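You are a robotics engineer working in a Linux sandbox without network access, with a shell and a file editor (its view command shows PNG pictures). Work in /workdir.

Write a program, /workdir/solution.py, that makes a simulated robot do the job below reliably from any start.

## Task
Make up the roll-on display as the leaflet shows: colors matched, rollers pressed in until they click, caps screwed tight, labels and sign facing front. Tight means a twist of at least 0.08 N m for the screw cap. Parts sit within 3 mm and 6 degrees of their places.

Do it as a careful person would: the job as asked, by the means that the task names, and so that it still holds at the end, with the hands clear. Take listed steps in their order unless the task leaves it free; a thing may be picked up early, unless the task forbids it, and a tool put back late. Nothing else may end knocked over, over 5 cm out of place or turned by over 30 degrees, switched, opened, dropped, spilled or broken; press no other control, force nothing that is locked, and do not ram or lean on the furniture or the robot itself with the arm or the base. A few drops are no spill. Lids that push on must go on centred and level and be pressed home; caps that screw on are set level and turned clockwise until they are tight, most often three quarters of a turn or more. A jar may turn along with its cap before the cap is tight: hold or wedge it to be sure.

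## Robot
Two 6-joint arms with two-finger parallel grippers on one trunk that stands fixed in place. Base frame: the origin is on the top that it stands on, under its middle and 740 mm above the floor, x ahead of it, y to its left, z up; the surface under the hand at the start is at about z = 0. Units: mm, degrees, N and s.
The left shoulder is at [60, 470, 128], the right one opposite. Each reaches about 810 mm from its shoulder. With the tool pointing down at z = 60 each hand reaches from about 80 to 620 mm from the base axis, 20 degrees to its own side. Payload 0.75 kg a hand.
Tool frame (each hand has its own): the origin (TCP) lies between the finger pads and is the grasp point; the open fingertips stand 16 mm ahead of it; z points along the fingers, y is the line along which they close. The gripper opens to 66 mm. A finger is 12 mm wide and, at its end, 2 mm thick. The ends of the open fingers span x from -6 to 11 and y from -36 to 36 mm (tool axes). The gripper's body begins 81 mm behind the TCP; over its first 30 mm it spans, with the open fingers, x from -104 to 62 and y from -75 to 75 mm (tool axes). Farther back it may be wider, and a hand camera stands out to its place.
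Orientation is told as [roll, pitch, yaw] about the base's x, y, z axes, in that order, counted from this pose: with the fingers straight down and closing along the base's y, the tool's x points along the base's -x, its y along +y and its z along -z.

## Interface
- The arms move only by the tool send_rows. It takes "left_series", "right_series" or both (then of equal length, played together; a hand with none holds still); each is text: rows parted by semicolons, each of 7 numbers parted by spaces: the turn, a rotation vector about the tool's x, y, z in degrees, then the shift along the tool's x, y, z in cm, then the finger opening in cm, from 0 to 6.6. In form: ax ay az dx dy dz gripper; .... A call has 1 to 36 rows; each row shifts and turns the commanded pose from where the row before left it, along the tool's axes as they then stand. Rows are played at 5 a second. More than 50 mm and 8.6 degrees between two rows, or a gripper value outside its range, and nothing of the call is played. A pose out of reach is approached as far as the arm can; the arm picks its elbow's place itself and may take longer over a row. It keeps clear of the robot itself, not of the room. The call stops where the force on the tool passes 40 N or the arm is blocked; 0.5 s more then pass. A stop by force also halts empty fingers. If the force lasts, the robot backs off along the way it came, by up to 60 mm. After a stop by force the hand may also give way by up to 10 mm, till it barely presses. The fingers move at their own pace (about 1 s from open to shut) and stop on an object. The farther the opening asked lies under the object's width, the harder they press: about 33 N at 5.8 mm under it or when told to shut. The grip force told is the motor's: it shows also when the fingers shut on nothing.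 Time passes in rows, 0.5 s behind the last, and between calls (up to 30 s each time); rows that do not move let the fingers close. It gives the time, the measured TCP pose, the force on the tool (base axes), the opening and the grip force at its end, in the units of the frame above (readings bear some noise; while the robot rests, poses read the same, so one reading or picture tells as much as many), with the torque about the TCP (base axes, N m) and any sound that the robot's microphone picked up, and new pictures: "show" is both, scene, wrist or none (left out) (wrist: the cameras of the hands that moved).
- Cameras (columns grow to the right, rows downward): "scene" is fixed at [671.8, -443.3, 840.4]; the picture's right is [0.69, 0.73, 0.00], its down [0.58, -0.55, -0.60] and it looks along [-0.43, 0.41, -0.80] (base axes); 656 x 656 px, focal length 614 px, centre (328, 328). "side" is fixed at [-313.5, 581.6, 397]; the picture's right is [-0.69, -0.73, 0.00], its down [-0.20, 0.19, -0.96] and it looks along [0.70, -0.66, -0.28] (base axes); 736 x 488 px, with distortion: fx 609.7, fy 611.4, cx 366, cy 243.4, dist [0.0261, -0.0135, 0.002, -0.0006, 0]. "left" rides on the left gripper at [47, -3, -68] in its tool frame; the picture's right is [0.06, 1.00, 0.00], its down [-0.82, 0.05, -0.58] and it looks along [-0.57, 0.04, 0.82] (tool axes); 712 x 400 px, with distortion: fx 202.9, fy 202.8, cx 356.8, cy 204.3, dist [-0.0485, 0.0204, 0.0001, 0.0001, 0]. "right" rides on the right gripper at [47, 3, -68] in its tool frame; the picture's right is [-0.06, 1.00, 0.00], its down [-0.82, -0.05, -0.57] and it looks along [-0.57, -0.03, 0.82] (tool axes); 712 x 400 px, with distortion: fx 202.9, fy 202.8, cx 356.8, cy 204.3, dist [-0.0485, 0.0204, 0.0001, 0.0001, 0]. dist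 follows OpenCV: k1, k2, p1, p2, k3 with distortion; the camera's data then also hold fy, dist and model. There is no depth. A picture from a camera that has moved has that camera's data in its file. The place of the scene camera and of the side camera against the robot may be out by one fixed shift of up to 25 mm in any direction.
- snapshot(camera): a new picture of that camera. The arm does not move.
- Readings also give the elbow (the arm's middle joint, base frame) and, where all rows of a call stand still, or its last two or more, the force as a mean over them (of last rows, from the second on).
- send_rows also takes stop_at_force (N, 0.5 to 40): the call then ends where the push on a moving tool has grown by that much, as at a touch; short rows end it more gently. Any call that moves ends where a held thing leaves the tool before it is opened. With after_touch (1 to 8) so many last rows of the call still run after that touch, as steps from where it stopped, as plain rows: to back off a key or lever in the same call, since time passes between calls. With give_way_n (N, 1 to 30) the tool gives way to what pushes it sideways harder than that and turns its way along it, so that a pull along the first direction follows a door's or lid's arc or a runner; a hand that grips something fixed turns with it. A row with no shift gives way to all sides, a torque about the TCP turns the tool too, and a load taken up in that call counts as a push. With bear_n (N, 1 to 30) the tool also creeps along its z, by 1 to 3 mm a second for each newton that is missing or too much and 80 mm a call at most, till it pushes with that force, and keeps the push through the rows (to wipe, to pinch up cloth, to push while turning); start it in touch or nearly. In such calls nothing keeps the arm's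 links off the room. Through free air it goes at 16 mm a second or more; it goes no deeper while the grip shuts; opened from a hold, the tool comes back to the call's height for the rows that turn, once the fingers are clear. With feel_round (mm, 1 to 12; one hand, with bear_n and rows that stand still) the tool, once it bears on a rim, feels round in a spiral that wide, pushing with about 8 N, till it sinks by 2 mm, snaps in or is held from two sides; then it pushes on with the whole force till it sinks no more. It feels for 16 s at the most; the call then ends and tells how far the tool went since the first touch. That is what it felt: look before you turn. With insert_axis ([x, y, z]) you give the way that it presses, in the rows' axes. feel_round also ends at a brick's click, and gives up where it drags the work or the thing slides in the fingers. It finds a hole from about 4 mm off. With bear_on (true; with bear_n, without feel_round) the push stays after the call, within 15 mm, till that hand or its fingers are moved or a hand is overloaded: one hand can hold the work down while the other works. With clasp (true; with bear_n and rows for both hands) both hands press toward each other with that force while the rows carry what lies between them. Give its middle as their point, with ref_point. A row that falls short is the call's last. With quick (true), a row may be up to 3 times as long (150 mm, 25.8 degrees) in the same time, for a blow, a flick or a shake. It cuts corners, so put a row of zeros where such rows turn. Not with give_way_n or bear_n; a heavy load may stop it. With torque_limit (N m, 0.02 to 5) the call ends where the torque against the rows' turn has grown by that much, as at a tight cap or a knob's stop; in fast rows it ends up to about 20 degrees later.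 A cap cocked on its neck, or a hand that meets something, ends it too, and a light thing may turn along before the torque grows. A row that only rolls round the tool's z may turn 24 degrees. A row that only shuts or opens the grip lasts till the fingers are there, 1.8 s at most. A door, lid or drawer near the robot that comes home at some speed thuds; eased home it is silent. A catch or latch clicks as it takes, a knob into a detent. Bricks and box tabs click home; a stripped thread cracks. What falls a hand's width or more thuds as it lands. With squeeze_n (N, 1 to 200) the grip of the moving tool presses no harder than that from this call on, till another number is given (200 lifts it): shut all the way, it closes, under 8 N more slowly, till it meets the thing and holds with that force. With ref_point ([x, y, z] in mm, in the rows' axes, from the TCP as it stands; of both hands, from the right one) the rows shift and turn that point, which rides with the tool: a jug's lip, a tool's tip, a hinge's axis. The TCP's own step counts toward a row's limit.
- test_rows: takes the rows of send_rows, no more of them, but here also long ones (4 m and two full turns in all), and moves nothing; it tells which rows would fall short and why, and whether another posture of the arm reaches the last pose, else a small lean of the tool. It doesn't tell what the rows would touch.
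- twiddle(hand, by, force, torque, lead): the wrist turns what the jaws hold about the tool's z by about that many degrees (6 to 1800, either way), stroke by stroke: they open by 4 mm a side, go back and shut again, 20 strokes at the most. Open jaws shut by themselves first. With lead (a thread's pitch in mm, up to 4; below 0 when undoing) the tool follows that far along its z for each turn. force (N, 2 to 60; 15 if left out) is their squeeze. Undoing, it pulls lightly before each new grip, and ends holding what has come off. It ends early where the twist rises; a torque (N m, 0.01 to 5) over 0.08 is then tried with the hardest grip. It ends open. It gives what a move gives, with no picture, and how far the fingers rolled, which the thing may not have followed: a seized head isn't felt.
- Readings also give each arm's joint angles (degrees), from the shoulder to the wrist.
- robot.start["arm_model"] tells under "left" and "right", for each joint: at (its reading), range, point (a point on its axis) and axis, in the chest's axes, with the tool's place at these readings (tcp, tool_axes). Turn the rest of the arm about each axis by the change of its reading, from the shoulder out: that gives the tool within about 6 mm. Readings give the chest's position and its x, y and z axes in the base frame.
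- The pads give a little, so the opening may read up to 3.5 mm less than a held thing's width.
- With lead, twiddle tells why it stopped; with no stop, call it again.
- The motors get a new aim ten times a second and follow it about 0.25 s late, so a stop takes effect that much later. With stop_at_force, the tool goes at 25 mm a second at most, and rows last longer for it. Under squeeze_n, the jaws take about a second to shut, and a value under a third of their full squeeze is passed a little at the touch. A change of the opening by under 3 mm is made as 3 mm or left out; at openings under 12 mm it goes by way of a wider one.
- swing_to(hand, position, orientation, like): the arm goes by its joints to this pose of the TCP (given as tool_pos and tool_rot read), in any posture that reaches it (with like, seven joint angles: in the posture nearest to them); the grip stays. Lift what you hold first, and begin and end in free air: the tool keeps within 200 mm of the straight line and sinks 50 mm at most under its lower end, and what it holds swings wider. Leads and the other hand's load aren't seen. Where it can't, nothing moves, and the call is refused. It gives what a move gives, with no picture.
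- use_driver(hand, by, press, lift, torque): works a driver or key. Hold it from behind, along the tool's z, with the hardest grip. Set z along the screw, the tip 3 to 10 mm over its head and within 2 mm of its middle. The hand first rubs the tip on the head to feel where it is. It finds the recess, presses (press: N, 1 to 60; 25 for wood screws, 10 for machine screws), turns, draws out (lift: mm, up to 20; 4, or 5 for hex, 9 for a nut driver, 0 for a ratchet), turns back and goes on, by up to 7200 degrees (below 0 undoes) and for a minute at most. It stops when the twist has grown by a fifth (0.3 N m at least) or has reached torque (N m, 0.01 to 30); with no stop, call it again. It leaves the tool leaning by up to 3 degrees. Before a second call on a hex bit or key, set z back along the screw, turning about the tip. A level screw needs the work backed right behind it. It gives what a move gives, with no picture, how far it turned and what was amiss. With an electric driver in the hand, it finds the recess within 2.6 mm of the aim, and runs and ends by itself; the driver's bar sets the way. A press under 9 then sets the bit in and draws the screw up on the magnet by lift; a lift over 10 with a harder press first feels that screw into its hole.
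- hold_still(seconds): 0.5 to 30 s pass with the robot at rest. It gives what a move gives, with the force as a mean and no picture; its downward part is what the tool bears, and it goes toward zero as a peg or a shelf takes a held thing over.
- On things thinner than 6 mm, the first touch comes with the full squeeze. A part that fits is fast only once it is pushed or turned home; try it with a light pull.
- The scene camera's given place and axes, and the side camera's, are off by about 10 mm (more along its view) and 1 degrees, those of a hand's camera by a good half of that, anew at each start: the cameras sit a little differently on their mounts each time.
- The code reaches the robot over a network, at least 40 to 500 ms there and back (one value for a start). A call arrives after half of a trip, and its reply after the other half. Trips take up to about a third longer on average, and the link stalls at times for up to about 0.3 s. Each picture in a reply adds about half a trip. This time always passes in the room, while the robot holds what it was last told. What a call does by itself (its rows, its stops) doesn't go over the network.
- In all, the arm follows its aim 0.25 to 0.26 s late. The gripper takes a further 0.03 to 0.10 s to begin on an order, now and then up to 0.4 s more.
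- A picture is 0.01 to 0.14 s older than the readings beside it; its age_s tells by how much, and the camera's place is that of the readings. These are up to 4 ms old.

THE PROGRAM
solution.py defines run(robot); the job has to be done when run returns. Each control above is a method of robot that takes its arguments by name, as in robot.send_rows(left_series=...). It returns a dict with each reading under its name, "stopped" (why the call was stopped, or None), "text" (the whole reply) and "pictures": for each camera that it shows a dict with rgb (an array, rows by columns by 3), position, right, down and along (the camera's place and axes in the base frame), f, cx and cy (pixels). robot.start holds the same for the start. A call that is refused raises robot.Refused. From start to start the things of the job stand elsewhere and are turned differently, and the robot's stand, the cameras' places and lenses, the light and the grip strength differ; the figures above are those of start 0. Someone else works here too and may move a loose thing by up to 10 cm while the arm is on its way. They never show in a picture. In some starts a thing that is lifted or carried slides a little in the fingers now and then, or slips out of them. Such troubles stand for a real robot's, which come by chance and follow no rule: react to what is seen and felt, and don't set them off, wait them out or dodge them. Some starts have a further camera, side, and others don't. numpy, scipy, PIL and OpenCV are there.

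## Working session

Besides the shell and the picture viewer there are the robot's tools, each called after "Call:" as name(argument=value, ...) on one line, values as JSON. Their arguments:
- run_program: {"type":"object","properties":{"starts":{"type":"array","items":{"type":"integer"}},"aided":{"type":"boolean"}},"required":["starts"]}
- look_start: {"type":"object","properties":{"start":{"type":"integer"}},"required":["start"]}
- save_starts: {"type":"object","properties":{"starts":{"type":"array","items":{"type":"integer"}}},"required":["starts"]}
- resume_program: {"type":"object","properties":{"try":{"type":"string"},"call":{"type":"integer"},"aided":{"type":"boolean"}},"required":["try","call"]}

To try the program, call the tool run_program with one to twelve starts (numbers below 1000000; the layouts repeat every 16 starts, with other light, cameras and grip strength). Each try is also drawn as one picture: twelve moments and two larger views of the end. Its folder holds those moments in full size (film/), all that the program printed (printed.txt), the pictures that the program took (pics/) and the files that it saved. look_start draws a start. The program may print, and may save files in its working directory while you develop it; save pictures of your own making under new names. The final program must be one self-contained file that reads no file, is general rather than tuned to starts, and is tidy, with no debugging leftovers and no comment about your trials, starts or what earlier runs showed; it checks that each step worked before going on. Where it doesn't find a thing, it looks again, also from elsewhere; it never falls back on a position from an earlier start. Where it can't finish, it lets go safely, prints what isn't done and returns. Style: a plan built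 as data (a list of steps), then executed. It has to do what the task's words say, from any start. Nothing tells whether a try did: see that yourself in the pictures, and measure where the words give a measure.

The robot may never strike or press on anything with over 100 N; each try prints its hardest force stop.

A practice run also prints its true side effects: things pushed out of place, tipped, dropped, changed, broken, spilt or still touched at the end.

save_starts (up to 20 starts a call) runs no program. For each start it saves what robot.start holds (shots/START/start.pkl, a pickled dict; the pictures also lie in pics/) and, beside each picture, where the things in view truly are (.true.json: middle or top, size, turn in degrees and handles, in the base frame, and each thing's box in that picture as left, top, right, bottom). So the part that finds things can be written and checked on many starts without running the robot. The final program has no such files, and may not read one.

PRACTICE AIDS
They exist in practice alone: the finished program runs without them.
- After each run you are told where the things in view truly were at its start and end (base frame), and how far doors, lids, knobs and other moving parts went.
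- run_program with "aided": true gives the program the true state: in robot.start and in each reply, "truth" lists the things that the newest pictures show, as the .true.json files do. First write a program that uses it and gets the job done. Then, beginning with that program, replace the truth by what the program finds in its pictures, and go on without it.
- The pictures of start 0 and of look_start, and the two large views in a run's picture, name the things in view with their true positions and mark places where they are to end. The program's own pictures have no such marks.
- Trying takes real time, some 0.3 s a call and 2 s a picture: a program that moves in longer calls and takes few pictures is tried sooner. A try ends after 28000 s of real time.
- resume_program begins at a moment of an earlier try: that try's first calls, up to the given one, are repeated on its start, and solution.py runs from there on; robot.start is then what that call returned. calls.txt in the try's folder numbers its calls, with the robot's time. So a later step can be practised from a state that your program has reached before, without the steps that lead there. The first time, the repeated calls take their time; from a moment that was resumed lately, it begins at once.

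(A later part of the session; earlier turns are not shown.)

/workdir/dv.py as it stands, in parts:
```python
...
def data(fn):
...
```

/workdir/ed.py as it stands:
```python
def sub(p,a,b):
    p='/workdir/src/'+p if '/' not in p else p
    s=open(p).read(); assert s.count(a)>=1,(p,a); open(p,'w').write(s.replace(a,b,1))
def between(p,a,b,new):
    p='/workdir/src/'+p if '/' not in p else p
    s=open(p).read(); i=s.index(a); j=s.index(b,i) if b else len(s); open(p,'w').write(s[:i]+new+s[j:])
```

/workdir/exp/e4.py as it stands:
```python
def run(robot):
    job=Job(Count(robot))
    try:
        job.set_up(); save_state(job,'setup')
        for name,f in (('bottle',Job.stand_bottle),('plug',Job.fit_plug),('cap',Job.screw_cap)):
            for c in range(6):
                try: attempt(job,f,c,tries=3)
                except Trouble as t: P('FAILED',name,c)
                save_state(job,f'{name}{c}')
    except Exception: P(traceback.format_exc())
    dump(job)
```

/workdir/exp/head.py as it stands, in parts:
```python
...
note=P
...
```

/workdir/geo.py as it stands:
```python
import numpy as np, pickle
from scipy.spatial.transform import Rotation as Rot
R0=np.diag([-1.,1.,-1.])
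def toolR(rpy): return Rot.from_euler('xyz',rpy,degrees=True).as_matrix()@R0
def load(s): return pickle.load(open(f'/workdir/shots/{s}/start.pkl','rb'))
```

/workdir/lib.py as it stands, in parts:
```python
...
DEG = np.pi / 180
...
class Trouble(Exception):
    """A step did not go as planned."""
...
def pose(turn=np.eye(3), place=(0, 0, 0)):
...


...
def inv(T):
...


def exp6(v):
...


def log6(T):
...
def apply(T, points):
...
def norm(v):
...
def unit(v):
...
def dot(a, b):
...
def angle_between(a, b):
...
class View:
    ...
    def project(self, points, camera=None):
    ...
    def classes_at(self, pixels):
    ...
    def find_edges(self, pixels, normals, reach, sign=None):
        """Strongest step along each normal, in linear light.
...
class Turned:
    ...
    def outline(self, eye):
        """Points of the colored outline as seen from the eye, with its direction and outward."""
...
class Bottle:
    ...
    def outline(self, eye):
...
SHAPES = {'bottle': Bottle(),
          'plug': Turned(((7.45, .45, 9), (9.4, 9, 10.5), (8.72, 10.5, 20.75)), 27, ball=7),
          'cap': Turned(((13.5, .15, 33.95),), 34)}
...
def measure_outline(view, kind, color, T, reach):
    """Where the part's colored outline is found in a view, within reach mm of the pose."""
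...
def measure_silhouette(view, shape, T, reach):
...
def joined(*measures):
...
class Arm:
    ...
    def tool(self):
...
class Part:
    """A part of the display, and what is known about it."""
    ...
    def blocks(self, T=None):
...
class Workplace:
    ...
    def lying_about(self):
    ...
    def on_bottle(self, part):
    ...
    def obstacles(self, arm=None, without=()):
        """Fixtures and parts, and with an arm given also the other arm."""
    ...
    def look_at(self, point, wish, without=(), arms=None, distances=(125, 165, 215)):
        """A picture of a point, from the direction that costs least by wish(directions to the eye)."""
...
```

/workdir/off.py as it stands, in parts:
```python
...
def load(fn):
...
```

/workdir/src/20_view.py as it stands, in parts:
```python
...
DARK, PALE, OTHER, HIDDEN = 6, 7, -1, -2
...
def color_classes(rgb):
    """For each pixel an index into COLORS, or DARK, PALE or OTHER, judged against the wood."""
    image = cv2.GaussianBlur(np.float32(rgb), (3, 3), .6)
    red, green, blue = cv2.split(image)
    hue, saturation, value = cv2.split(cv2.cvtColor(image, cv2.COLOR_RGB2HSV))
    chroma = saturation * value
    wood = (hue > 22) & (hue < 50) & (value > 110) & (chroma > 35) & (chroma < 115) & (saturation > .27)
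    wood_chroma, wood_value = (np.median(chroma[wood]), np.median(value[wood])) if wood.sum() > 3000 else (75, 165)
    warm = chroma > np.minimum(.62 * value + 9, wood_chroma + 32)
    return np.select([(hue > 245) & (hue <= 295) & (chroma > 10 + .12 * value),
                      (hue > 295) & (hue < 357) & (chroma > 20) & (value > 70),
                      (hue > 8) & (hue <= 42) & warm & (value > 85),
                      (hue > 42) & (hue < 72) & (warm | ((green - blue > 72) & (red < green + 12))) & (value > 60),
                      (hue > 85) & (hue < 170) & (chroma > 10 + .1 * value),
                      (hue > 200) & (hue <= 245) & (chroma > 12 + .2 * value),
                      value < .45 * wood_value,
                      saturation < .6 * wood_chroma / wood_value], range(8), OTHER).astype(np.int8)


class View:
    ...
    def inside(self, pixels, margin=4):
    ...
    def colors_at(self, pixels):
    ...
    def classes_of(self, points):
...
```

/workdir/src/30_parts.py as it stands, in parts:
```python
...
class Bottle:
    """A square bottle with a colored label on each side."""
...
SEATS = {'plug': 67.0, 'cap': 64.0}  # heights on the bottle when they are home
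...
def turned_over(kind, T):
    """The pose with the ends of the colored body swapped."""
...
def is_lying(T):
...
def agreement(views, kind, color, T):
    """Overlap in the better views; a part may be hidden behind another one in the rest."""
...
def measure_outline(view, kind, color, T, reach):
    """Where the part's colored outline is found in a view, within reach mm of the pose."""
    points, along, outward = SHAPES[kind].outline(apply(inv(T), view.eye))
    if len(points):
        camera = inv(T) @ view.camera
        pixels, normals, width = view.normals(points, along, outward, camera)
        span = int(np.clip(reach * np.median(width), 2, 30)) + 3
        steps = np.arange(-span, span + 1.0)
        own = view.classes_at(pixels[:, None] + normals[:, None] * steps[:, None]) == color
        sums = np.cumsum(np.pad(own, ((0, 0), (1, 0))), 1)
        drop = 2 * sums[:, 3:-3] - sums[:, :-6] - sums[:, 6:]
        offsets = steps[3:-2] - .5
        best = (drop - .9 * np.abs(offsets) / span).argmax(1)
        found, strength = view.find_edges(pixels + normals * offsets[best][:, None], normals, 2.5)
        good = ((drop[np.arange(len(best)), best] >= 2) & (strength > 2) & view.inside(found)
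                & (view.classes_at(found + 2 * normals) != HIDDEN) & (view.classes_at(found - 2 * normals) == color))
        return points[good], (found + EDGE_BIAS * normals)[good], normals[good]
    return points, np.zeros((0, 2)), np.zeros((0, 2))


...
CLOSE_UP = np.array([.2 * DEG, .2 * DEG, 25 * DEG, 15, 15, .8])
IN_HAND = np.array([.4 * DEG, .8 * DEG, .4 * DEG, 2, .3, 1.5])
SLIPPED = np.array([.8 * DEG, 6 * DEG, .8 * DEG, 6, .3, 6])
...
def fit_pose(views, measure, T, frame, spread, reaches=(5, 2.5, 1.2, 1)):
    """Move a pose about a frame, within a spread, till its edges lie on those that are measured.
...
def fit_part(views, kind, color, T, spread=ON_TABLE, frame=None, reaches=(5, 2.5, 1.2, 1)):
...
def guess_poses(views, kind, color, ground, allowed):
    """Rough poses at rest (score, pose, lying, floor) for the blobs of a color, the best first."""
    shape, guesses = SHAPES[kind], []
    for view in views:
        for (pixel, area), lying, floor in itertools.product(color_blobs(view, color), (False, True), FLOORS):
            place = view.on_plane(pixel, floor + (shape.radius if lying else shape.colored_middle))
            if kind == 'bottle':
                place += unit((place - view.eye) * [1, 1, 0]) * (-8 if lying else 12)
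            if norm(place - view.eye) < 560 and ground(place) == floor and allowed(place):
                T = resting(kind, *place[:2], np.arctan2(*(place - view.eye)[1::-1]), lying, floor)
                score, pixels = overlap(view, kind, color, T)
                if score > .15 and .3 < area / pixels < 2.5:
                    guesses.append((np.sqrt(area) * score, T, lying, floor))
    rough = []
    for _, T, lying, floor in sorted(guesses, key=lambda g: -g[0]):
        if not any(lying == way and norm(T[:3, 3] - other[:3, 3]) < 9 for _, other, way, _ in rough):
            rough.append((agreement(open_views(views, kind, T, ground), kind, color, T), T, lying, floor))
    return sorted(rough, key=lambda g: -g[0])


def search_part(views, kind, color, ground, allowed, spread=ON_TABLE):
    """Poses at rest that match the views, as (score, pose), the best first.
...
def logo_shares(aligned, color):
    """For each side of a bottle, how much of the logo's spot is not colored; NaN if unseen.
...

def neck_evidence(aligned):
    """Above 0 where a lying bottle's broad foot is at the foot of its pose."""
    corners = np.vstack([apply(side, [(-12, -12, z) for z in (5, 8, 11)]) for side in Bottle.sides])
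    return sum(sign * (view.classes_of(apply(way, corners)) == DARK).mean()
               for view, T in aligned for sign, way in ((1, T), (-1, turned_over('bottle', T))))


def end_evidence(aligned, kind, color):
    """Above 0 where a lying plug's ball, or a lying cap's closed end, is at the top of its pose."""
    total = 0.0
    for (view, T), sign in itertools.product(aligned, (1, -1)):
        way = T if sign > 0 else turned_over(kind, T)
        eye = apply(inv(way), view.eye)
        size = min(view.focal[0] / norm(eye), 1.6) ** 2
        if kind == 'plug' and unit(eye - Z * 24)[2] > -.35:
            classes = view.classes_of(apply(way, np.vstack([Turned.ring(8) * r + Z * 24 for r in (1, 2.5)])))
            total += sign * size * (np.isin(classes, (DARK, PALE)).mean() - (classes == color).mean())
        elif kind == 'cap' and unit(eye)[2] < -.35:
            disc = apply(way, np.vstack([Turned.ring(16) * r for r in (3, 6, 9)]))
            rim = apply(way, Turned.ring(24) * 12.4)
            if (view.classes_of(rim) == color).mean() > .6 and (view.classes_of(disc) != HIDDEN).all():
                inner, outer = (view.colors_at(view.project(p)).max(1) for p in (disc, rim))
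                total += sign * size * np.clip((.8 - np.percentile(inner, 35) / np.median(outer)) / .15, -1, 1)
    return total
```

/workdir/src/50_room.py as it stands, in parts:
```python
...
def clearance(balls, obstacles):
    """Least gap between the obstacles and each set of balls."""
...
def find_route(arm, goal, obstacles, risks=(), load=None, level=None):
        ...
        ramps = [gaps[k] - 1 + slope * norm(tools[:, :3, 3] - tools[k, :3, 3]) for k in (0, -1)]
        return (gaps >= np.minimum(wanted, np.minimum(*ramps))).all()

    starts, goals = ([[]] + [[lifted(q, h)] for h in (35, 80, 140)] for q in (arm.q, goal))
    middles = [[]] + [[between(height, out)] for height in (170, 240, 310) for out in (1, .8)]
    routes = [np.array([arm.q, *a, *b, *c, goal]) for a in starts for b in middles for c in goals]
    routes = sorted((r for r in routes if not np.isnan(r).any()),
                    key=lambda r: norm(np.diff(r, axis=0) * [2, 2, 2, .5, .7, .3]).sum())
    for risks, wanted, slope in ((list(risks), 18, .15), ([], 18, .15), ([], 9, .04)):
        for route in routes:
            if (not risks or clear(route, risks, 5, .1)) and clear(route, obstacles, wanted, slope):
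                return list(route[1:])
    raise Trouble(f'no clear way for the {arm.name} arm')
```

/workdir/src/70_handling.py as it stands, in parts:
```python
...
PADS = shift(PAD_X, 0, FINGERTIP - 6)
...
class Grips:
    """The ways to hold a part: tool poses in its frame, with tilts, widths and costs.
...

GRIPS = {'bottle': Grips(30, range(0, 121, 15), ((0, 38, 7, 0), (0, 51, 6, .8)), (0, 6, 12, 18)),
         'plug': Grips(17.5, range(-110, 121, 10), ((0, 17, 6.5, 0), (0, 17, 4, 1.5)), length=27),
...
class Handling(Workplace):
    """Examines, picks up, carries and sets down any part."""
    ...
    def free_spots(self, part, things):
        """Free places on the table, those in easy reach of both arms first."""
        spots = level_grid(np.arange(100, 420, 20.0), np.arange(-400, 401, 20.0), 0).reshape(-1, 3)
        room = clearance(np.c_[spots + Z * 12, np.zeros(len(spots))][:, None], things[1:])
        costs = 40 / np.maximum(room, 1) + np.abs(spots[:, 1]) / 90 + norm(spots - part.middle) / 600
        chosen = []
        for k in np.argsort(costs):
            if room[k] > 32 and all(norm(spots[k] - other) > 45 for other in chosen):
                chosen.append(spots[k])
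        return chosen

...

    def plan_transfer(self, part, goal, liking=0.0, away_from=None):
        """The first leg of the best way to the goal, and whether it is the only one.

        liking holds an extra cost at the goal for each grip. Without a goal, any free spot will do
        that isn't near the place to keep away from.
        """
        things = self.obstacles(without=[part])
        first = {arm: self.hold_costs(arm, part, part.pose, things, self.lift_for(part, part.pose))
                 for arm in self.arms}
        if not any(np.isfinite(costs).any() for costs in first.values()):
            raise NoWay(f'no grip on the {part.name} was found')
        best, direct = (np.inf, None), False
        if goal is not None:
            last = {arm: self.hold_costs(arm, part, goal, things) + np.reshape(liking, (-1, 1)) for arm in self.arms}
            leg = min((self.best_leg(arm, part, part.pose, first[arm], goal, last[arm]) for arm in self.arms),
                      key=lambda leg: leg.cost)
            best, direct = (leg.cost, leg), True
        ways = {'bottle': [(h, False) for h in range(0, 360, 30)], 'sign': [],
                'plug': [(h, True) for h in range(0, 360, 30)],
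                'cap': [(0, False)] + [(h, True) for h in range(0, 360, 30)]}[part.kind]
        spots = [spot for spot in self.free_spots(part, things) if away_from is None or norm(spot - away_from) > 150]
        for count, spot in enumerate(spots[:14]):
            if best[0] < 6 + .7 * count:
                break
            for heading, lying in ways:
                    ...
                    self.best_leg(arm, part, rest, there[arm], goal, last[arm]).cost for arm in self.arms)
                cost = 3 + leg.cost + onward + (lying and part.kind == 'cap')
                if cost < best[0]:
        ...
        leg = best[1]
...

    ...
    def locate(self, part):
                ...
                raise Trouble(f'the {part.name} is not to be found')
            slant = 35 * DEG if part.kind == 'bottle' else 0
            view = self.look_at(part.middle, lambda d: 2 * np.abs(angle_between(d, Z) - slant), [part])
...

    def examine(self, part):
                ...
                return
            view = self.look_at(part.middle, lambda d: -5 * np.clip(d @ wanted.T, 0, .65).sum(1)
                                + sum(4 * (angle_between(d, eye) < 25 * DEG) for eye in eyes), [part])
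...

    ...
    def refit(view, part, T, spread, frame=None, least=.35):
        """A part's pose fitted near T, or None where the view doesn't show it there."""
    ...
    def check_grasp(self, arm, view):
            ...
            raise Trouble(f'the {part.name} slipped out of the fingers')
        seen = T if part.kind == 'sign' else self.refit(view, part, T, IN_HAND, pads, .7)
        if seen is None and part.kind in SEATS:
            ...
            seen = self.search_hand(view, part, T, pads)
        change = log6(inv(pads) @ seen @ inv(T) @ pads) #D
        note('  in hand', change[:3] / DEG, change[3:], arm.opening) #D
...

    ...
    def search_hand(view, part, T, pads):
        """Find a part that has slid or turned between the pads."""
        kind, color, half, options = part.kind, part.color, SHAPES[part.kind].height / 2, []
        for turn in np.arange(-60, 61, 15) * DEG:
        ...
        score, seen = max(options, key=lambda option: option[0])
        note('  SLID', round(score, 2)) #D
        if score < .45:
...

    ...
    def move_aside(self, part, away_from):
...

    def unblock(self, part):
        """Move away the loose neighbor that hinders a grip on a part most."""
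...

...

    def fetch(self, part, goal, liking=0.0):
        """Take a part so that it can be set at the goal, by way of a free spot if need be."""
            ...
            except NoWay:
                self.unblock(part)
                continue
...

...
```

View /workdir/v/m1.png

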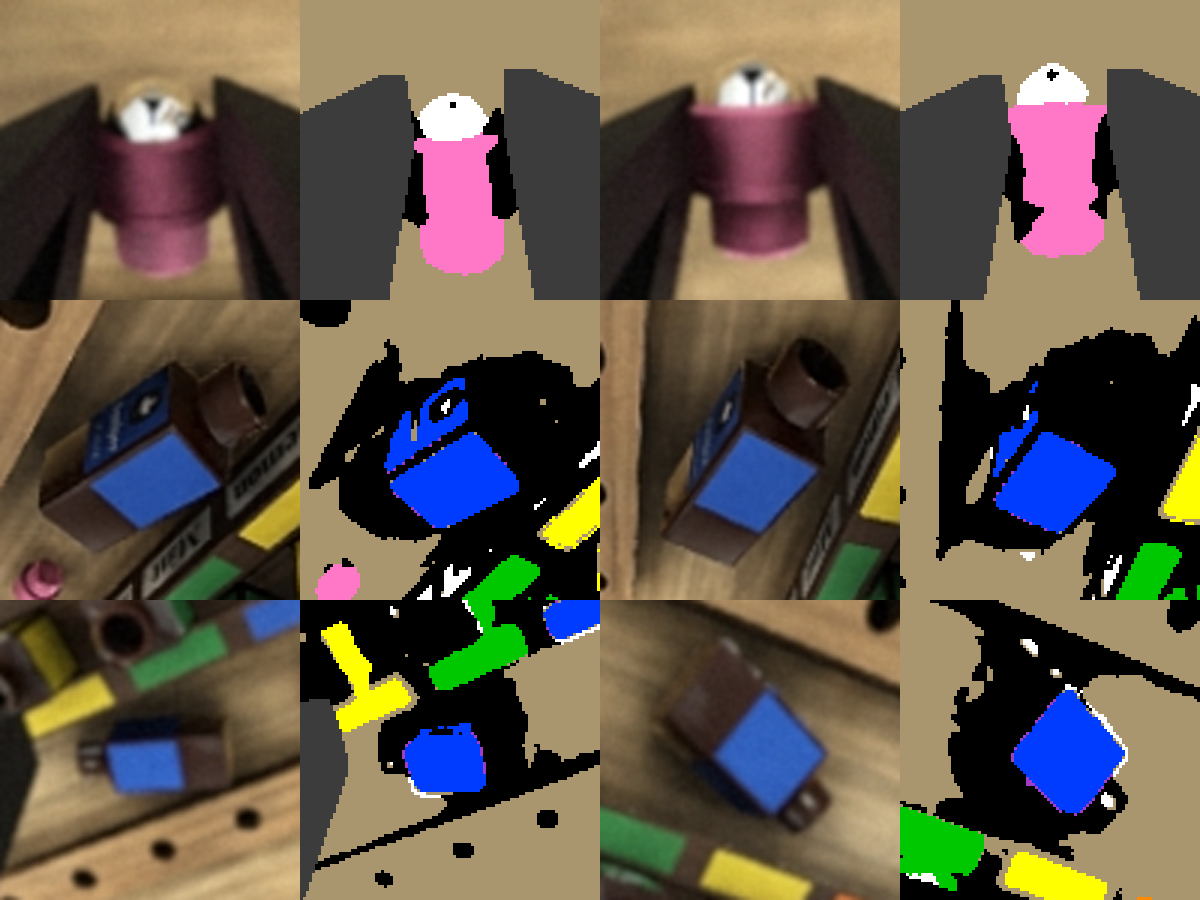

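```bash
cd /workdir && cat > t8.py <<'E'
from dv import *
import pickle
A,rack,V,extra=data('runs/027_start0/data.pkl'); d=pickle.load(open('runs/027_start0/data.pkl','rb'))['views']
for i in (7,8,14,23):
    v=V[i]; k,c,g=d[i]['held']; T=v.tool@g
    print(i,len(SHAPES[k].outline(apply(inv(T),v.eye))[0]),[len(measure_outline(v,k,c,T,r)[0]) for r in (5,2.5,1.2,1)],[len(measure_silhouette(v,SHAPES[k],T,r)[0]) for r in (3,1.5,1)])
v=V[14]
hsv=cv2.cvtColor(np.float32(v.rgb),cv2.COLOR_RGB2HSV)
for y in (190,212,222): print(y,[tuple(np.int32(hsv[y,x]*[1,100,1]).tolist()) for x in range(328,356,3)])
T=v.tool@d[14]['held'][2]
points, along, outward = SHAPES['plug'].outline(apply(inv(T), v.eye))
pixels, normals, width = v.normals(points, along, outward, inv(T)@v.camera)
found,s=v.find_edges(pixels,normals,2.5)
for p,f,n,st in zip(pixels,found,normals,s): print(p.round(),round(float(dot(f-p,n)),1),round(float(st),1),v.classes_at((f-2*n)[None]),v.classes_at((f+2*n)[None]),end=' | ')
for i in (2,32,1):
    v=V[i]; p=np.int32(v.project(np.array([282,-78,15.])))
    print(i); 
    for dy in range(-40,41,10): print([tuple(v.rgb[p[1]+dy,p[0]+dx].tolist()) for dx in range(-36,37,12)])
E
python3 t8.py
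```

```text
7 69 [34, 26, 25, 25] [2, 1, 0]
8 69 [28, 10, 9, 9] [4, 4, 3]
14 70 [18, 10, 6, 6] [13, 15, 13]
23 80 [39, 40, 37, 37] [3, 2, 1]
190 [(353, 40, 22), (345, 55, 29), (348, 62, 32), (342, 58, 48), (345, 54, 74), (343, 50, 106), (341, 46, 133), (343, 46, 150), (342, 47, 152), (343, 48, 143)]
212 [(28, 46, 49), (38, 36, 164), (37, 37, 167), (21, 45, 82), (348, 58, 46), (346, 59, 54), (344, 56, 74), (345, 54, 83), (341, 55, 97), (343, 50, 104)]
222 [(33, 36, 127), (37, 40, 164), (35, 39, 163), (34, 39, 152), (10, 38, 119), (344, 48, 111), (342, 50, 118), (340, 52, 122), (341, 52, 133), (341, 50, 140)]
[353. 226.] 0.7 21.3 [-1] [-1] | [356. 226.] 0.7 25.1 [1] [-1] | [359. 225.] 0.5 27.1 [1] [-1] | [361. 225.] 0.5 28.8 [1] [-1] | [364. 224.] 0.4 21.4 [1] [-1] | [366. 223.] 0.2 18.5 [-1] [-1] | [368. 223.] -0.1 13.5 [-1] [-1] | [369. 222.] -0.7 9.9 [-1] [-1] | [370. 221.] -0.7 9.4 [-1] [-1] | [370. 220.] -0.9 0.0 [-1] [-1] | [371. 219.] -0.4 5.4 [-1] [-1] | [337. 221.] -2.5 0.0 [-1] [-1] | [337. 221.] -0.4 4.9 [-1] [-1] | [337. 222.] 0.2 5.0 [-1] [-1] | [338. 223.] -0.1 7.7 [-1] [-1] | [339. 224.] 0.3 8.6 [-1] [-1] | [341. 225.] 0.2 13.5 [-1] [-1] | [343. 225.] 0.5 19.9 [-1] [-1] | [345. 226.] 0.3 24.0 [1] [-1] | [347. 226.] 0.5 26.5 [1] [-1] | [350. 226.] 0.5 21.7 [1] [-1] | [370. 216.] -0.3 6.4 [-1] [-1] | [370. 213.] 0.3 0.0 [-1] [-1] | [370. 210.] -0.4 5.2 [6] [-1] | [370. 207.] 0.1 5.2 [6] [-1] | [370. 205.] 1.8 0.0 [-1] [-2] | [336. 218.] 0.6 5.7 [6] [-1] | [336. 215.] 0.5 3.7 [6] [-1] | [336. 212.] 0.3 4.1 [6] [-1] | [336. 210.] 0.1 2.8 [6] [-1] | [336. 207.] -0.1 2.3 [6] [-1] | [371. 204.] 1.5 2.5 [-1] [-1] | [373. 203.] 0.8 1.7 [6] [-2] | [374. 202.] 0.5 3.3 [-2] [-2] | [374. 201.] 0.4 0.8 [-2] [-2] | [374. 200.] 0.1 0.5 [-2] [-2] | [331. 203.] -1.0 0.3 [-2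] [-2] | [331. 204.] -0.2 0.8 [-2] [-2] | [332. 205.] 0.3 4.0 [-2] [-2] | [333. 205.] 2.5 0.0 [-2] [-2] | [335. 206.] 0.6 3.3 [6] [-1] | [374. 197.] 2.5 0.0 [-2] [-2] | [374. 197.] 1.4 0.3 [-2] [-2] | [374. 196.] 2.4 0.0 [-2] [-2] | [373. 195.] 2.5 0.0 [-2] [-2] | [331. 198.] -1.4 1.9 [-2] [-2] | [331. 199.] -1.3 0.0 [-2] [-2] | [330. 199.] -1.5 1.6 [-2] [-2] | [331. 200.] -1.3 0.0 [-2] [-2] | [372. 173.] -0.8 0.0 [-2] [-2] | [372. 173.] 0.1 34.9 [-2] [-2] | [371. 172.] 1.7 22.3 [-2] [-2] | [370. 172.] -0.5 3.9 [-2] [-2] | [369. 172.] -0.2 5.2 [-2] [-2] | [332. 174.] -0.4 46.6 [-2] [-2] | [331. 174.] -0.4 58.4 [-2] [-2] | [330. 175.] -0.6 52.6 [-2] [-2] | [330. 175.] -1.4 0.0 [-2] [-2] | [373. 193.] -1.8 0.0 [6] [-2] | [372. 190.] -2.2 0.3 [6] [-2] | [372. 187.] -2.5 0.0 [6] [-2] | [372. 184.] -2.5 0.0 [6] [-2] | [372. 181.] -1.7 1.4 [6] [-2] | [372. 178.] -2.5 0.0 [6] [-2] | [332. 196.] 0.2 0.9 [-2] [-2] | [331. 193.] -0.7 0.7 [-2] [-2] | [331. 190.] 2.2 0.9 [-2] [-2] | [331. 187.] -2.3 0.0 [-2] [-2] | [331. 184.] -2.5 0.0 [-2] [-2] | [330. 181.] -2.5 0.0 [-2] [-2] | 2
[(152, 119, 82), (170, 136, 94), (96, 79, 55), (125, 103, 74), (114, 93, 65), (121, 100, 68), (118, 96, 65)]
[(160, 125, 87), (74, 59, 40), (93, 78, 53), (86, 70, 48), (64, 50, 31), (57, 42, 27), (79, 62, 42)]
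[(147, 115, 81), (52, 42, 30), (55, 44, 29), (10, 11, 19), (21, 10, 5), (44, 28, 21), (18, 12, 4)]
[(47, 36, 24), (52, 40, 27), (58, 64, 76), (20, 34, 74), (27, 12, 4), (52, 34, 27), (70, 55, 47)]
[(49, 39, 25), (36, 24, 12), (35, 40, 64), (48, 82, 160), (54, 78, 140), (26, 18, 13), (9, 6, 2)]
[(52, 38, 24), (28, 16, 11), (43, 82, 164), (40, 80, 166), (39, 77, 161), (23, 15, 15), (50, 47, 42)]
[(63, 47, 38), (51, 35, 30), (33, 28, 45), (41, 80, 165), (22, 19, 17), (12, 7, 5), (59, 43, 10)]
[(110, 88, 62), (89, 72, 59), (68, 53, 42), (67, 55, 36), (46, 44, 41), (54, 42, 35), (190, 169, 61)]
[(75, 31, 38), (96, 78, 54), (81, 63, 42), (102, 96, 85), (29, 23, 15), (42, 102, 50), (30, 24, 17)]
32
[(119, 97, 73), (86, 71, 49), (117, 98, 71), (98, 81, 56), (86, 68, 43), (74, 59, 40), (95, 77, 52)]
[(103, 82, 61), (84, 70, 51), (97, 81, 57), (34, 23, 12), (29, 14, 7), (6, 3, 3), (64, 51, 34)]
[(44, 33, 20), (62, 50, 36), (64, 51, 37), (19, 9, 4), (51, 35, 29), (50, 34, 30), (52, 42, 28)]
[(33, 23, 13), (49, 40, 28), (20, 25, 38), (38, 22, 17), (25, 15, 11), (71, 59, 51), (40, 33, 24)]
[(33, 24, 13), (35, 30, 19), (30, 35, 57), (43, 87, 173), (45, 43, 65), (33, 23, 15), (49, 48, 43)]
[(35, 26, 18), (102, 79, 49), (52, 85, 162), (43, 84, 169), (43, 84, 169), (37, 29, 20), (54, 48, 43)]
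[(36, 27, 17), (34, 19, 10), (46, 62, 115), (44, 84, 171), (69, 60, 56), (29, 20, 12), (98, 82, 39)]
[(57, 46, 32), (74, 59, 51), (66, 51, 45), (63, 47, 38), (78, 65, 46), (34, 32, 25), (51, 44, 31)]
[(84, 68, 44), (154, 130, 93), (158, 135, 96), (114, 93, 67), (70, 56, 37), (46, 36, 25), (39, 87, 46)]
1
[(108, 89, 61), (79, 64, 43), (50, 38, 25), (32, 24, 15), (158, 129, 90), (173, 139, 97), (160, 126, 85)]
[(113, 92, 63), (77, 63, 41), (65, 45, 37), (55, 45, 35), (58, 47, 33), (35, 25, 14), (175, 140, 100)]
[(103, 89, 61), (82, 63, 42), (57, 39, 34), (59, 40, 36), (80, 67, 48), (106, 90, 63), (87, 71, 48)]
[(103, 88, 60), (57, 40, 33), (51, 34, 28), (54, 98, 187), (52, 94, 179), (134, 114, 82), (131, 111, 79)]
[(89, 73, 50), (50, 38, 26), (45, 46, 79), (50, 96, 192), (49, 96, 190), (68, 71, 104), (159, 137, 98)]
[(94, 77, 54), (45, 36, 27), (16, 20, 34), (51, 95, 185), (51, 98, 190), (125, 106, 78), (161, 143, 105)]
[(71, 59, 40), (64, 54, 39), (52, 45, 32), (18, 18, 26), (47, 36, 36), (86, 67, 50), (185, 164, 122)]
[(56, 121, 67), (78, 123, 75), (73, 61, 44), (71, 59, 43), (101, 87, 62), (131, 115, 89), (186, 164, 127)]
[(33, 40, 24), (67, 57, 42), (212, 193, 62), (222, 203, 67), (113, 98, 47), (102, 89, 66), (138, 120, 89)]
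```

```bash
cd /workdir && cat > p1.py <<'E'
from ed import *
sub('20_view.py',"(hue > 295) & (hue < 357) & (chroma > 20) & (value > 70),",
 "(hue > 295) & np.where(value > 70, (hue < 357) & (chroma > 20), (hue < 350) & (chroma > 17)),")
sub('30_parts.py',"""        good = ((drop[np.arange(len(best)), best] >= 2) & (strength > 2) & view.inside(found)
                & (view.classes_at(found + 2 * normals) != HIDDEN) & (view.classes_at(found - 2 * normals) == color))
""","""        good = ((drop[np.arange(len(best)), best] >= 2) & (strength > 2) & view.inside(found)
                & (view.classes_at(found + 2 * normals) != HIDDEN)
                & np.any([view.classes_at(found - depth * normals) == color for depth in (2, 3)], 0))
""")
between('30_parts.py','def neck_evidence','def end_evidence','''def neck_evidence(aligned):
    """Above 0 where a lying bottle's broad foot is at the foot of its pose.

    The glass is darker and redder than the table that shows beside the neck.
    """
    corners = np.vstack([apply(side, [(-15, y, z) for y in (-12.5, 12.5) for z in (3, 5, 7, 9)]) for side in Bottle.sides])
    total = 0.0
    for view, T in aligned:
        ends = [apply(way, corners) for way in (T, turned_over('bottle', T))]
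        ends = [points[points[:, 2] > T[2, 3] + 14] for points in ends]
        if all(len(points) and (view.classes_of(points) != HIDDEN).all() for points in ends):
            red, green, blue = np.array([np.median(view.colors_at(view.project(p)), 0) + 5 for p in ends]).T
            redness = (red - green) / (np.abs(red - blue) + 8)
            total += .6 * np.clip((redness[0] - redness[1]) / .2, -1, 1) + .4 * np.clip(2 * np.log(green[1] / green[0]), -1, 1)
    return total


''')
between('70_handling.py',"            if kind == 'bottle':\n                if is_lying(part.pose) and neck","            view = self.look_at(part.middle, lambda d: -5",'''            evidence = np.inf
            if is_lying(part.pose):
                evidence = neck_evidence(aligned) if kind == 'bottle' else end_evidence(aligned, kind, color)
                note('end', round(evidence, 2)) #D
            if evidence < -1:
                part.pose = fit_part(part.views[:1], kind, color, turned_over(kind, part.pose), CLOSE_UP)[0]
                if kind == 'bottle':
                    continue
            if abs(evidence) <= 1:
                wanted = np.array([Z, Z] if kind == 'bottle' else [part.pose[:3, 2], -part.pose[:3, 2]])
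            elif kind != 'bottle':
                return
            else:
                shares = logo_shares(aligned, color)
                note('logo', shares) #D
                unseen = np.isnan(shares)
                if np.nan_to_num(shares).max() > .35 or unseen.sum() == 1:
                    part.pose = part.pose @ Bottle.sides[np.where(unseen, .35, shares).argmax()]
                    return
                if is_lying(part.pose):
                    return
                wanted = -(part.pose @ Bottle.sides)[unseen | ~unseen.any(), :3, 0]
''')
between('70_handling.py',"        seen = T if part.kind == 'sign' else self.refit","        change = log6(inv(pads) @ seen",'''        seen = T if part.kind == 'sign' else self.refit(view, part, T, IN_HAND, pads, .65)
        if seen is None and part.kind in SEATS:
            seen, count = fit_pose([view], lambda view, now, reach: measure_silhouette(view, SHAPES[part.kind], now, reach),
                                   T, pads, IN_HAND, (3, 1.5, 1))
            note('  silhouette', count) #D
            seen = seen if count > 20 else None
        if seen is None or norm(seen[:3, 3] - T[:3, 3]) > 4:
            seen = self.search_hand(view, part, T, pads)
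''')
between('70_handling.py',"        kind, color, half, options = part.kind","        note('  SLID'",'''        kind, color, half = part.kind, part.color, SHAPES[part.kind].height / 2
        options = [(agreement([view], kind, color, T) + .04, T)]
        for turn in np.arange(-60, 61, 15) * DEG:
            moves = [pads @ exp6(np.array([0, turn, 0, x * half, 0, z * half])) @ inv(pads) @ T
                     for x in np.linspace(-.8, .8, 9) for z in np.linspace(-.4, 1.1, 11)]
            seen = max(moves, key=lambda option: agreement([view], kind, color, option))
            seen, count = fit_part([view], kind, color, seen, SLIPPED, pads, (8, 4, 2, 1, 1))
            if count >= 12 and clearance(np.r_[pads[:3, 3], 0][None], part.blocks(seen)) < 3:
                options.append((agreement([view], kind, color, seen) - .15 * angle_between(seen[:3, 2], T[:3, 2]), seen))
        score, seen = max(options, key=lambda option: option[0])
''')
sub('50_room.py',"((list(risks), 18, .15), ([], 18, .15), ([], 9, .04))","((list(risks), 18, .15), ([], 18, .15), ([], 9, .04), ([], 2, 0))")
sub('70_handling.py',"Grips(30, range(0, 121, 15),","Grips(30, (-105, -90, -75, *range(0, 121, 15)),")
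sub('70_handling.py',"np.abs(spots[:, 1]) / 90 + norm(spots - part.middle) / 600","np.abs(spots[:, 1]) / 90 + norm(spots - part.middle) / 600 + 150 / spots[:, 0]")
sub('70_handling.py',"def plan_transfer(self, part, goal, liking=0.0, away_from=None):","def plan_transfer(self, part, goal, liking=0.0, away_from=None, without=()):")
sub('70_handling.py',"""        things = self.obstacles(without=[part])
        first =""","""        things = self.obstacles(without=[part, *without])
        first =""")
sub('70_handling.py',"ways = {'bottle': [(h, False) for h in range(0, 360, 30)], 'sign': [],","ways = {'bottle': [(h, way) for h in range(0, 360, 30) for way in {False, is_lying(part.pose)}], 'sign': [],")
sub('70_handling.py',"cost = 3 + leg.cost + onward + (lying and part.kind == 'cap')","cost = 3 + leg.cost + onward + lying * {'cap': 1, 'bottle': 12}.get(part.kind, 0)")
between('70_handling.py',"    def unblock(self, part):","    def fetch(",'''    def unblock(self, part, goal):
        """Move away a loose neighbor that is in the way of taking a part."""
        near = sorted((other for other in self.lying_about() if other is not part and other.kind in SHAPES
                       and not other.seated and not self.on_bottle(other) and norm(other.middle - part.middle) < 170),
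                      key=lambda other: norm(other.middle - part.middle))
        for other, gone in [(other, [other]) for other in near] + [(other, near) for other in near]:
            try:
                self.plan_transfer(part, goal, without=gone)
                return self.move_aside(other, part.middle)
            except NoWay:
                continue
        raise Trouble(f'the {part.name} cannot be taken where it lies')

''')
sub('70_handling.py',"self.unblock(part)","self.unblock(part, goal)")
E
python3 p1.py && python3 build.py exp/head.py exp/e4.py && cat > t8.py <<'E'
from dv import *
import pickle
A,rack,V,extra=data('runs/027_start0/data.pkl'); d=pickle.load(open('runs/027_start0/data.pkl','rb'))['views']
for i in (7,8,14,23):
    v=V[i]; k,c,g=d[i]['held']; T=v.tool@g
    s=Handling.refit(v,Part(k,c),T,IN_HAND,v.tool@PADS,.65); print(log6(inv(v.tool@PADS)@s@inv(T)@v.tool@PADS)/([DEG]*3+[1]*3))
for i in (0,1,2,9,16,25,32):
    v=V[i]; f=search_part([v],'bottle',5,lambda p:0*p[...,0],lambda p:norm(p-[282,-78,15])<40)
    T=[T for s,T in f if is_lying(T)][0]
    print(i,T[:3,2],neck_evidence([(v,T)]))
E
python3 t8.py; cat c5.py | head -40
```

```text
  refit rose plug 18 0.9
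[-0.03  0.16  0.11 -1.16 -0.15  0.79]
  refit rose plug 10 0.87
from dv import *
from dv import _R
import lib,time,sys
lib.note=lambda *a:None
E={}
for run in DATA:
    A,rack,V,_=data(f'runs/{run}/data.pkl'); s=int(run.split('start')[1]); tr=truth(s); t0=time.time(); out=[]
    job=Job(_R); job.arms=list(A.values()); job.rack=rack
    job.find_fixtures(V); job.calibrated=True
    job.find_parts(V,list(job.parts.values()))
    for (kind,c),p in job.parts.items():
        if p.pose is None: out.append(f'{kind}{c} NONE'); continue
        t=min((t for t in tr if kind in t['name'] and(kind!='bottle' or COLORS[c] in t['name'])),key=lambda t:norm(p.middle-t['centre'])); e=p.middle-t['centre']
        n=np.mean([len(measure_outline(v,kind,c,p.pose,1)[0])/max(1,len(SHAPES[kind].outline(apply(inv(p.pose),v.eye))[0])) for v in p.views[:3]])
        if norm(e)>12 or is_lying(p.pose)!=(t['tilt']>45): out.append(f'{kind}{c} ?? {p.middle.round()} {e.round()}')
        else: E.setdefault((kind,c),[]).append([norm(e[:2]),n,agreement(p.views,kind,c,p.pose)])
    print(run,round(time.time()-t0,1),out)
for kind in SHAPES: print(kind,' | '.join(str(np.mean(E.get((kind,c),[[0]]),0)) for c in range(6)))Traceback (most recent call last):
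  File "/workdir/t8.py", line 6, in <module>
    s=Handling.refit(v,Part(k,c),T,IN_HAND,v.tool@PADS,.65); print(log6(inv(v.tool@PADS)@s@inv(T)@v.tool@PADS)/([DEG]*3+[1]*3))
                                                                        ~~~~~~~~~~~~~~~~^~
ValueError: matmul: Input operand 1 does not have enough dimensions (has 0, gufunc core with signature (n?,k),(k,m?)->(n?,m?) requires 1)
```

```bash
cd /workdir && cat > p1.py <<'E'
from ed import *
between('70_handling.py',"        seen = T if part.kind == 'sign' else self.refit","        change = log6(inv(pads) @ seen",'''        seen = T if part.kind == 'sign' else self.fit_in_hand(view, part, T, pads)
''')
between('70_handling.py',"    @staticmethod\n    def search_hand","        for turn in np.arange(-60",'''    @staticmethod
    def fit_in_hand(view, part, T, pads):
        """A held part's pose: near T, or wherever it has slid or turned to between the pads."""
        def silhouette(view, now, reach):
            return [points[:None if kind in SEATS else 0] for points in measure_silhouette(view, shape, now, min(reach, 3))]

        kind, color, shape = part.kind, part.color, SHAPES[part.kind]
        seen = fit_pose([view], lambda *now: joined(measure_outline(now[0], kind, color, *now[1:]), silhouette(*now)),
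                        T, pads, IN_HAND)[0]
        score, half = agreement([view], kind, color, seen), shape.height / 2
        note('  held', round(score, 2), len(measure_outline(view, kind, color, seen, 1)[0]), len(silhouette(view, seen, 1)[0])) #D
        if (score > .72 or len(silhouette(view, seen, 1)[0]) > 20) and norm(seen[:3, 3] - T[:3, 3]) < 4:
            return seen
        options = [(score + .04, seen)]
''')
E
python3 p1.py && python3 build.py exp/head.py exp/e4.py && cat > t8.py <<'E'
from dv import *
import pickle
A,rack,V,extra=data('runs/027_start0/data.pkl'); d=pickle.load(open('runs/027_start0/data.pkl','rb'))['views']
for i in (7,8,14,23,35,36,41):
    v=V[i]; k,c,g=d[i]['held']; T=v.tool@g
    s=Handling.fit_in_hand(v,Part(k,c),T,v.tool@PADS); print(log6(inv(v.tool@PADS)@s@inv(T)@v.tool@PADS)/([DEG]*3+[1]*3))
for i in (0,1,2,9,16,25,32):
    v=V[i]; f=search_part([v],'bottle',5,lambda p:0*p[...,0],lambda p:norm(p-[282,-78,15])<40)
    T=[T for s,T in f if is_lying(T)][0]
    print(i,T[:3,2],neck_evidence([(v,T)]))
v=V[8];T=v.tool@d[8]['held'][2]
points, along, outward = SHAPES['plug'].outline(apply(inv(T), v.eye))
pixels, normals, width = v.normals(points, along, outward, inv(T)@v.camera)
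found,s=v.find_edges(pixels,normals,2.5)
for p,f,n,st in list(zip(pixels,found,normals,s))[:22:2]: print(p.round(),round(float(dot(f-p,n)),1),round(float(st),1),v.classes_at(f+np.arange(-5,4)[:,None]*n))
E
python3 t8.py; python3 c5.py
```

```text
  held 0.9 20 0
[-0.02  0.39  0.05 -1.07 -0.12  0.72]
  held 0.86 11 5
[-0.06  0.36  0.27 -1.95 -0.32  1.39]
  held 0.84 8 15
[-0.05  0.57  0.13 -1.01 -0.17  0.92]
  held 0.94 31 3
[-0.    1.01  0.09 -0.7  -0.04  0.62]
  held 0.95 5 0
[-0. -0. -0.  0. -0.  0.]
  held 0.97 17 0
[-0.03 -0.28 -0.06 -0.24 -0.01  0.17]
  held 0.94 26 0
[-0.05 -0.82 -0.05 -0.71 -0.12  0.46]
0 [ 0.95 -0.32  0.  ] 1.0
1 [-0.32 -0.95  0.  ] -1.0
2 [0.32 0.95 0.  ] 0.014706905910297552
9 [0.32 0.95 0.  ] -0.47960199004975124
16 [0.32 0.95 0.  ] -0.4481178396072012
25 [-0.32 -0.95 -0.  ] 0.1217741935483872
32 [0.32 0.95 0.  ] -0.09944852941176485
[354. 231.] 1.0 40.8 [ 1  1  1  1  1 -1 -1 -1 -1]
[359. 231.] 0.5 40.6 [ 1  1  1  1  1 -1 -1 -1 -1]
[364. 229.] 0.6 19.7 [ 1  1  1  1 -1 -1 -1 -1 -1]
[367. 227.] 0.2 12.5 [ 1  1  1  1 -1 -1 -1 -1 -1]
[370. 224.] 0.1 7.9 [ 1  1  1 -1 -1 -1 -1 -1 -1]
[370. 222.] 0.2 9.7 [ 1  1  1 -1 -1 -1 -1 -1 -1]
[338. 224.] 0.7 9.1 [ 1  1 -1 -1 -1 -1 -1 -1 -1]
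[339. 227.] 0.8 11.3 [ 1  1 -1 -1 -1 -1 -1 -1 -1]
[342. 229.] -0.3 7.9 [ 1  1  1  1 -1 -1 -1 -1 -1]
[346. 231.] 0.4 12.5 [ 1  1  1  1 -1 -1 -1 -1 -1]
[351. 231.] 1.0 27.9 [ 1  1  1  1 -1 -1 -1 -1 -1]
011_start9 18.5 ['plug1 NONE', 'plug5 ?? [ 189. -274.    9.] [   6. -115.    0.]', 'cap4 ?? [ 280. -352.   16.] [-29. -55.   2.]', 'cap5 ?? [ 356. -475.   17.] [-58. -77.   3.]']
012_start1 19.1 ['plug5 ?? [ 119. -195.    9.] [-309.   74.   -0.]', 'cap4 ?? [ 375. -271.   17.] [146.  12.   3.]', 'cap5 ?? [ 322. -308.   17.] [ 93. -25.   3.]']
012_start3 18.0 ['plug5 ?? [ 285. -264.    9.] [ -46. -126.    0.]', 'cap4 ?? [ 377. -344.   13.] [ 50. -41.  -4.]', 'cap5 ?? [ 318. -434.   18.] [-68.  74.   1.]']
012_start4 19.7 ['plug5 ?? [ 408. -159.   11.] [160. -37.   2.]', 'cap0 NONE', 'cap4 ?? [ 179. -277.   15.] [22. 65.  1.]', 'cap5 ?? [ 315. -453.   17.] [11. 49.  0.]']
012_start5 18.4 ['plug5 ?? [ 289. -268.   10.] [-37. -75.   1.]', 'cap4 ?? [ 302. -352.   16.] [70. 35. -1.]', 'cap5 ?? [ 343. -292.   13.] [138. -25.  -4.]']
012_start12 19.6 ['plug5 ?? [337. 149.  10.] [-41. -13.   1.]', 'cap4 ?? [ 354. -257.   14.] [86. 62. -3.]', 'cap5 ?? [ 206. -348.   13.] [-62. -29.  -4.]']
012_start13 17.4 ['plug5 ?? [336. 116.  10.] [63.  7.  1.]', 'cap4 ?? [ 267. -298.   17.] [72. 34.  3.]', 'cap5 ?? [ 306. -387.   19.] [79. 37.  2.]']
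012_start14 16.2 ['plug5 ?? [ 212. -388.    9.] [  47. -251.    0.]', 'cap4 ?? [ 301. -356.   16.] [-81.  35.   2.]', 'cap5 ?? [ 347. -468.   17.] [-35. -77.   3.]']
bottle [4.5  0.69 0.86] | [4.17 0.64 0.8 ] | [4.36 0.61 0.82] | [5.19 0.59 0.8 ] | [4.77 0.67 0.85] | [3.92 0.56 0.81]
plug [5.94 0.42 0.75] | [4.02 0.52 0.78] | [4.71 0.55 0.83] | [4.53 0.54 0.85] | [4.63 0.39 0.79] | [0.]
cap [5.79 0.52 0.83] | [5.44 0.6  0.82] | [5.01 0.66 0.86] | [5.73 0.58 0.81] | [0.] | [0.]
```

```bash
cd /workdir && cat > p1.py <<'E'
from ed import *
sub('20_view.py',"(hue > 295) & np.where(value > 70, (hue < 357) & (chroma > 20), (hue < 350) & (chroma > 17)),",
 "((hue - 295) % 360 < np.select([value > 100, value > 70], [69, 62], 55)) & (chroma > 15 + value / 11),")
sub('30_parts.py',"""        if all(len(points) and (view.classes_of(points) != HIDDEN).all() for points in ends):
""","""        across = abs(unit(apply(inv(T), view.eye) - Z * Bottle.colored_middle)[2]) < .4
        if across and all(len(points) and (view.classes_of(points) != HIDDEN).all() for points in ends):
""")
sub('30_parts.py',"total += .6 * np.clip((redness[0] - redness[1]) / .2, -1, 1) + .4 * np.clip(2 * np.log(green[1] / green[0]), -1, 1)",
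 "total += np.clip((redness[0] - redness[1]) / .2, -1, 1) + .7 * np.clip(2 * np.log(green[1] / green[0]), -1, 1)")
sub('70_handling.py',"slant = 35 * DEG if part.kind == 'bottle' else 0","slant = 35 * DEG if part.kind == 'bottle' and not is_lying(part.pose) else 0")
E
python3 p1.py && python3 build.py exp/head.py exp/e4.py && python3 t8.py | head -22;  python3 c5.py | cut -c1-100
```

```text
  held 0.91 20 1
[-0.02  0.55  0.04 -1.32 -0.2   0.92]
  held 0.88 15 4
[ 0.01  0.22 -0.04 -0.31 -0.01 -0.16]
  held 0.85 12 15
[-0.05  0.54  0.12 -1.01 -0.17  0.91]
  held 0.94 42 3
[ 0.    1.01  0.05 -0.59  0.05  0.35]
  held 0.95 5 0
[-0. -0. -0.  0. -0.  0.]
  held 0.97 17 0
[-0.03 -0.28 -0.06 -0.24 -0.01  0.17]
  held 0.94 26 0
[-0.05 -0.82 -0.05 -0.71 -0.12  0.46]
0 [ 0.95 -0.32  0.  ] 0.0
1 [-0.32 -0.95  0.  ] -1.7
2 [0.32 0.95 0.  ] 0.0
9 [0.32 0.95 0.  ] 0.0
16 [0.32 0.95 0.  ] 0.0
25 [-0.32 -0.95 -0.  ] 0.0
32 [0.32 0.95 0.  ] 0.0
[354. 231.] 1.0 40.8 [ 1  1  1  1  1 -1 -1 -1 -1]
011_start9 17.6 ['plug1 NONE', 'plug5 ?? [ 189. -274.    9.] [   6. -115.    0.]', 'cap4 ?? [ 280. -
012_start1 17.3 ['plug5 ?? [ 119. -195.    9.] [-309.   74.   -0.]', 'cap4 ?? [ 375. -271.   17.] [1
012_start3 16.5 ['plug5 ?? [ 285. -264.    9.] [ -46. -126.    0.]', 'cap4 ?? [ 377. -344.   13.] [ 
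012_start4 17.2 ['plug5 ?? [ 408. -159.   11.] [160. -37.   2.]', 'cap0 NONE', 'cap4 ?? [ 179. -277.
012_start5 17.3 ['plug5 ?? [ 289. -268.   10.] [-37. -75.   1.]', 'cap4 ?? [ 302. -352.   16.] [70. 
012_start12 20.4 ['plug5 ?? [337. 149.  10.] [-41. -13.   1.]', 'cap4 ?? [ 354. -257.   14.] [86. 62
012_start13 19.5 ['plug5 ?? [336. 116.  10.] [63.  7.  1.]', 'cap4 ?? [ 267. -298.   17.] [72. 34.  
012_start14 18.9 ['plug5 ?? [ 212. -388.    9.] [  47. -251.    0.]', 'cap4 ?? [ 301. -356.   16.] [
bottle [4.5  0.69 0.86] | [4.09 0.68 0.81] | [4.36 0.61 0.82] | [5.19 0.59 0.8 ] | [4.77 0.67 0.85] 
plug [5.94 0.42 0.75] | [4.03 0.58 0.81] | [4.71 0.55 0.83] | [4.53 0.54 0.85] | [4.63 0.39 0.79] | 
cap [5.79 0.52 0.83] | [5.51 0.66 0.86] | [5.01 0.66 0.86] | [5.73 0.58 0.81] | [0.] | [0.]
```

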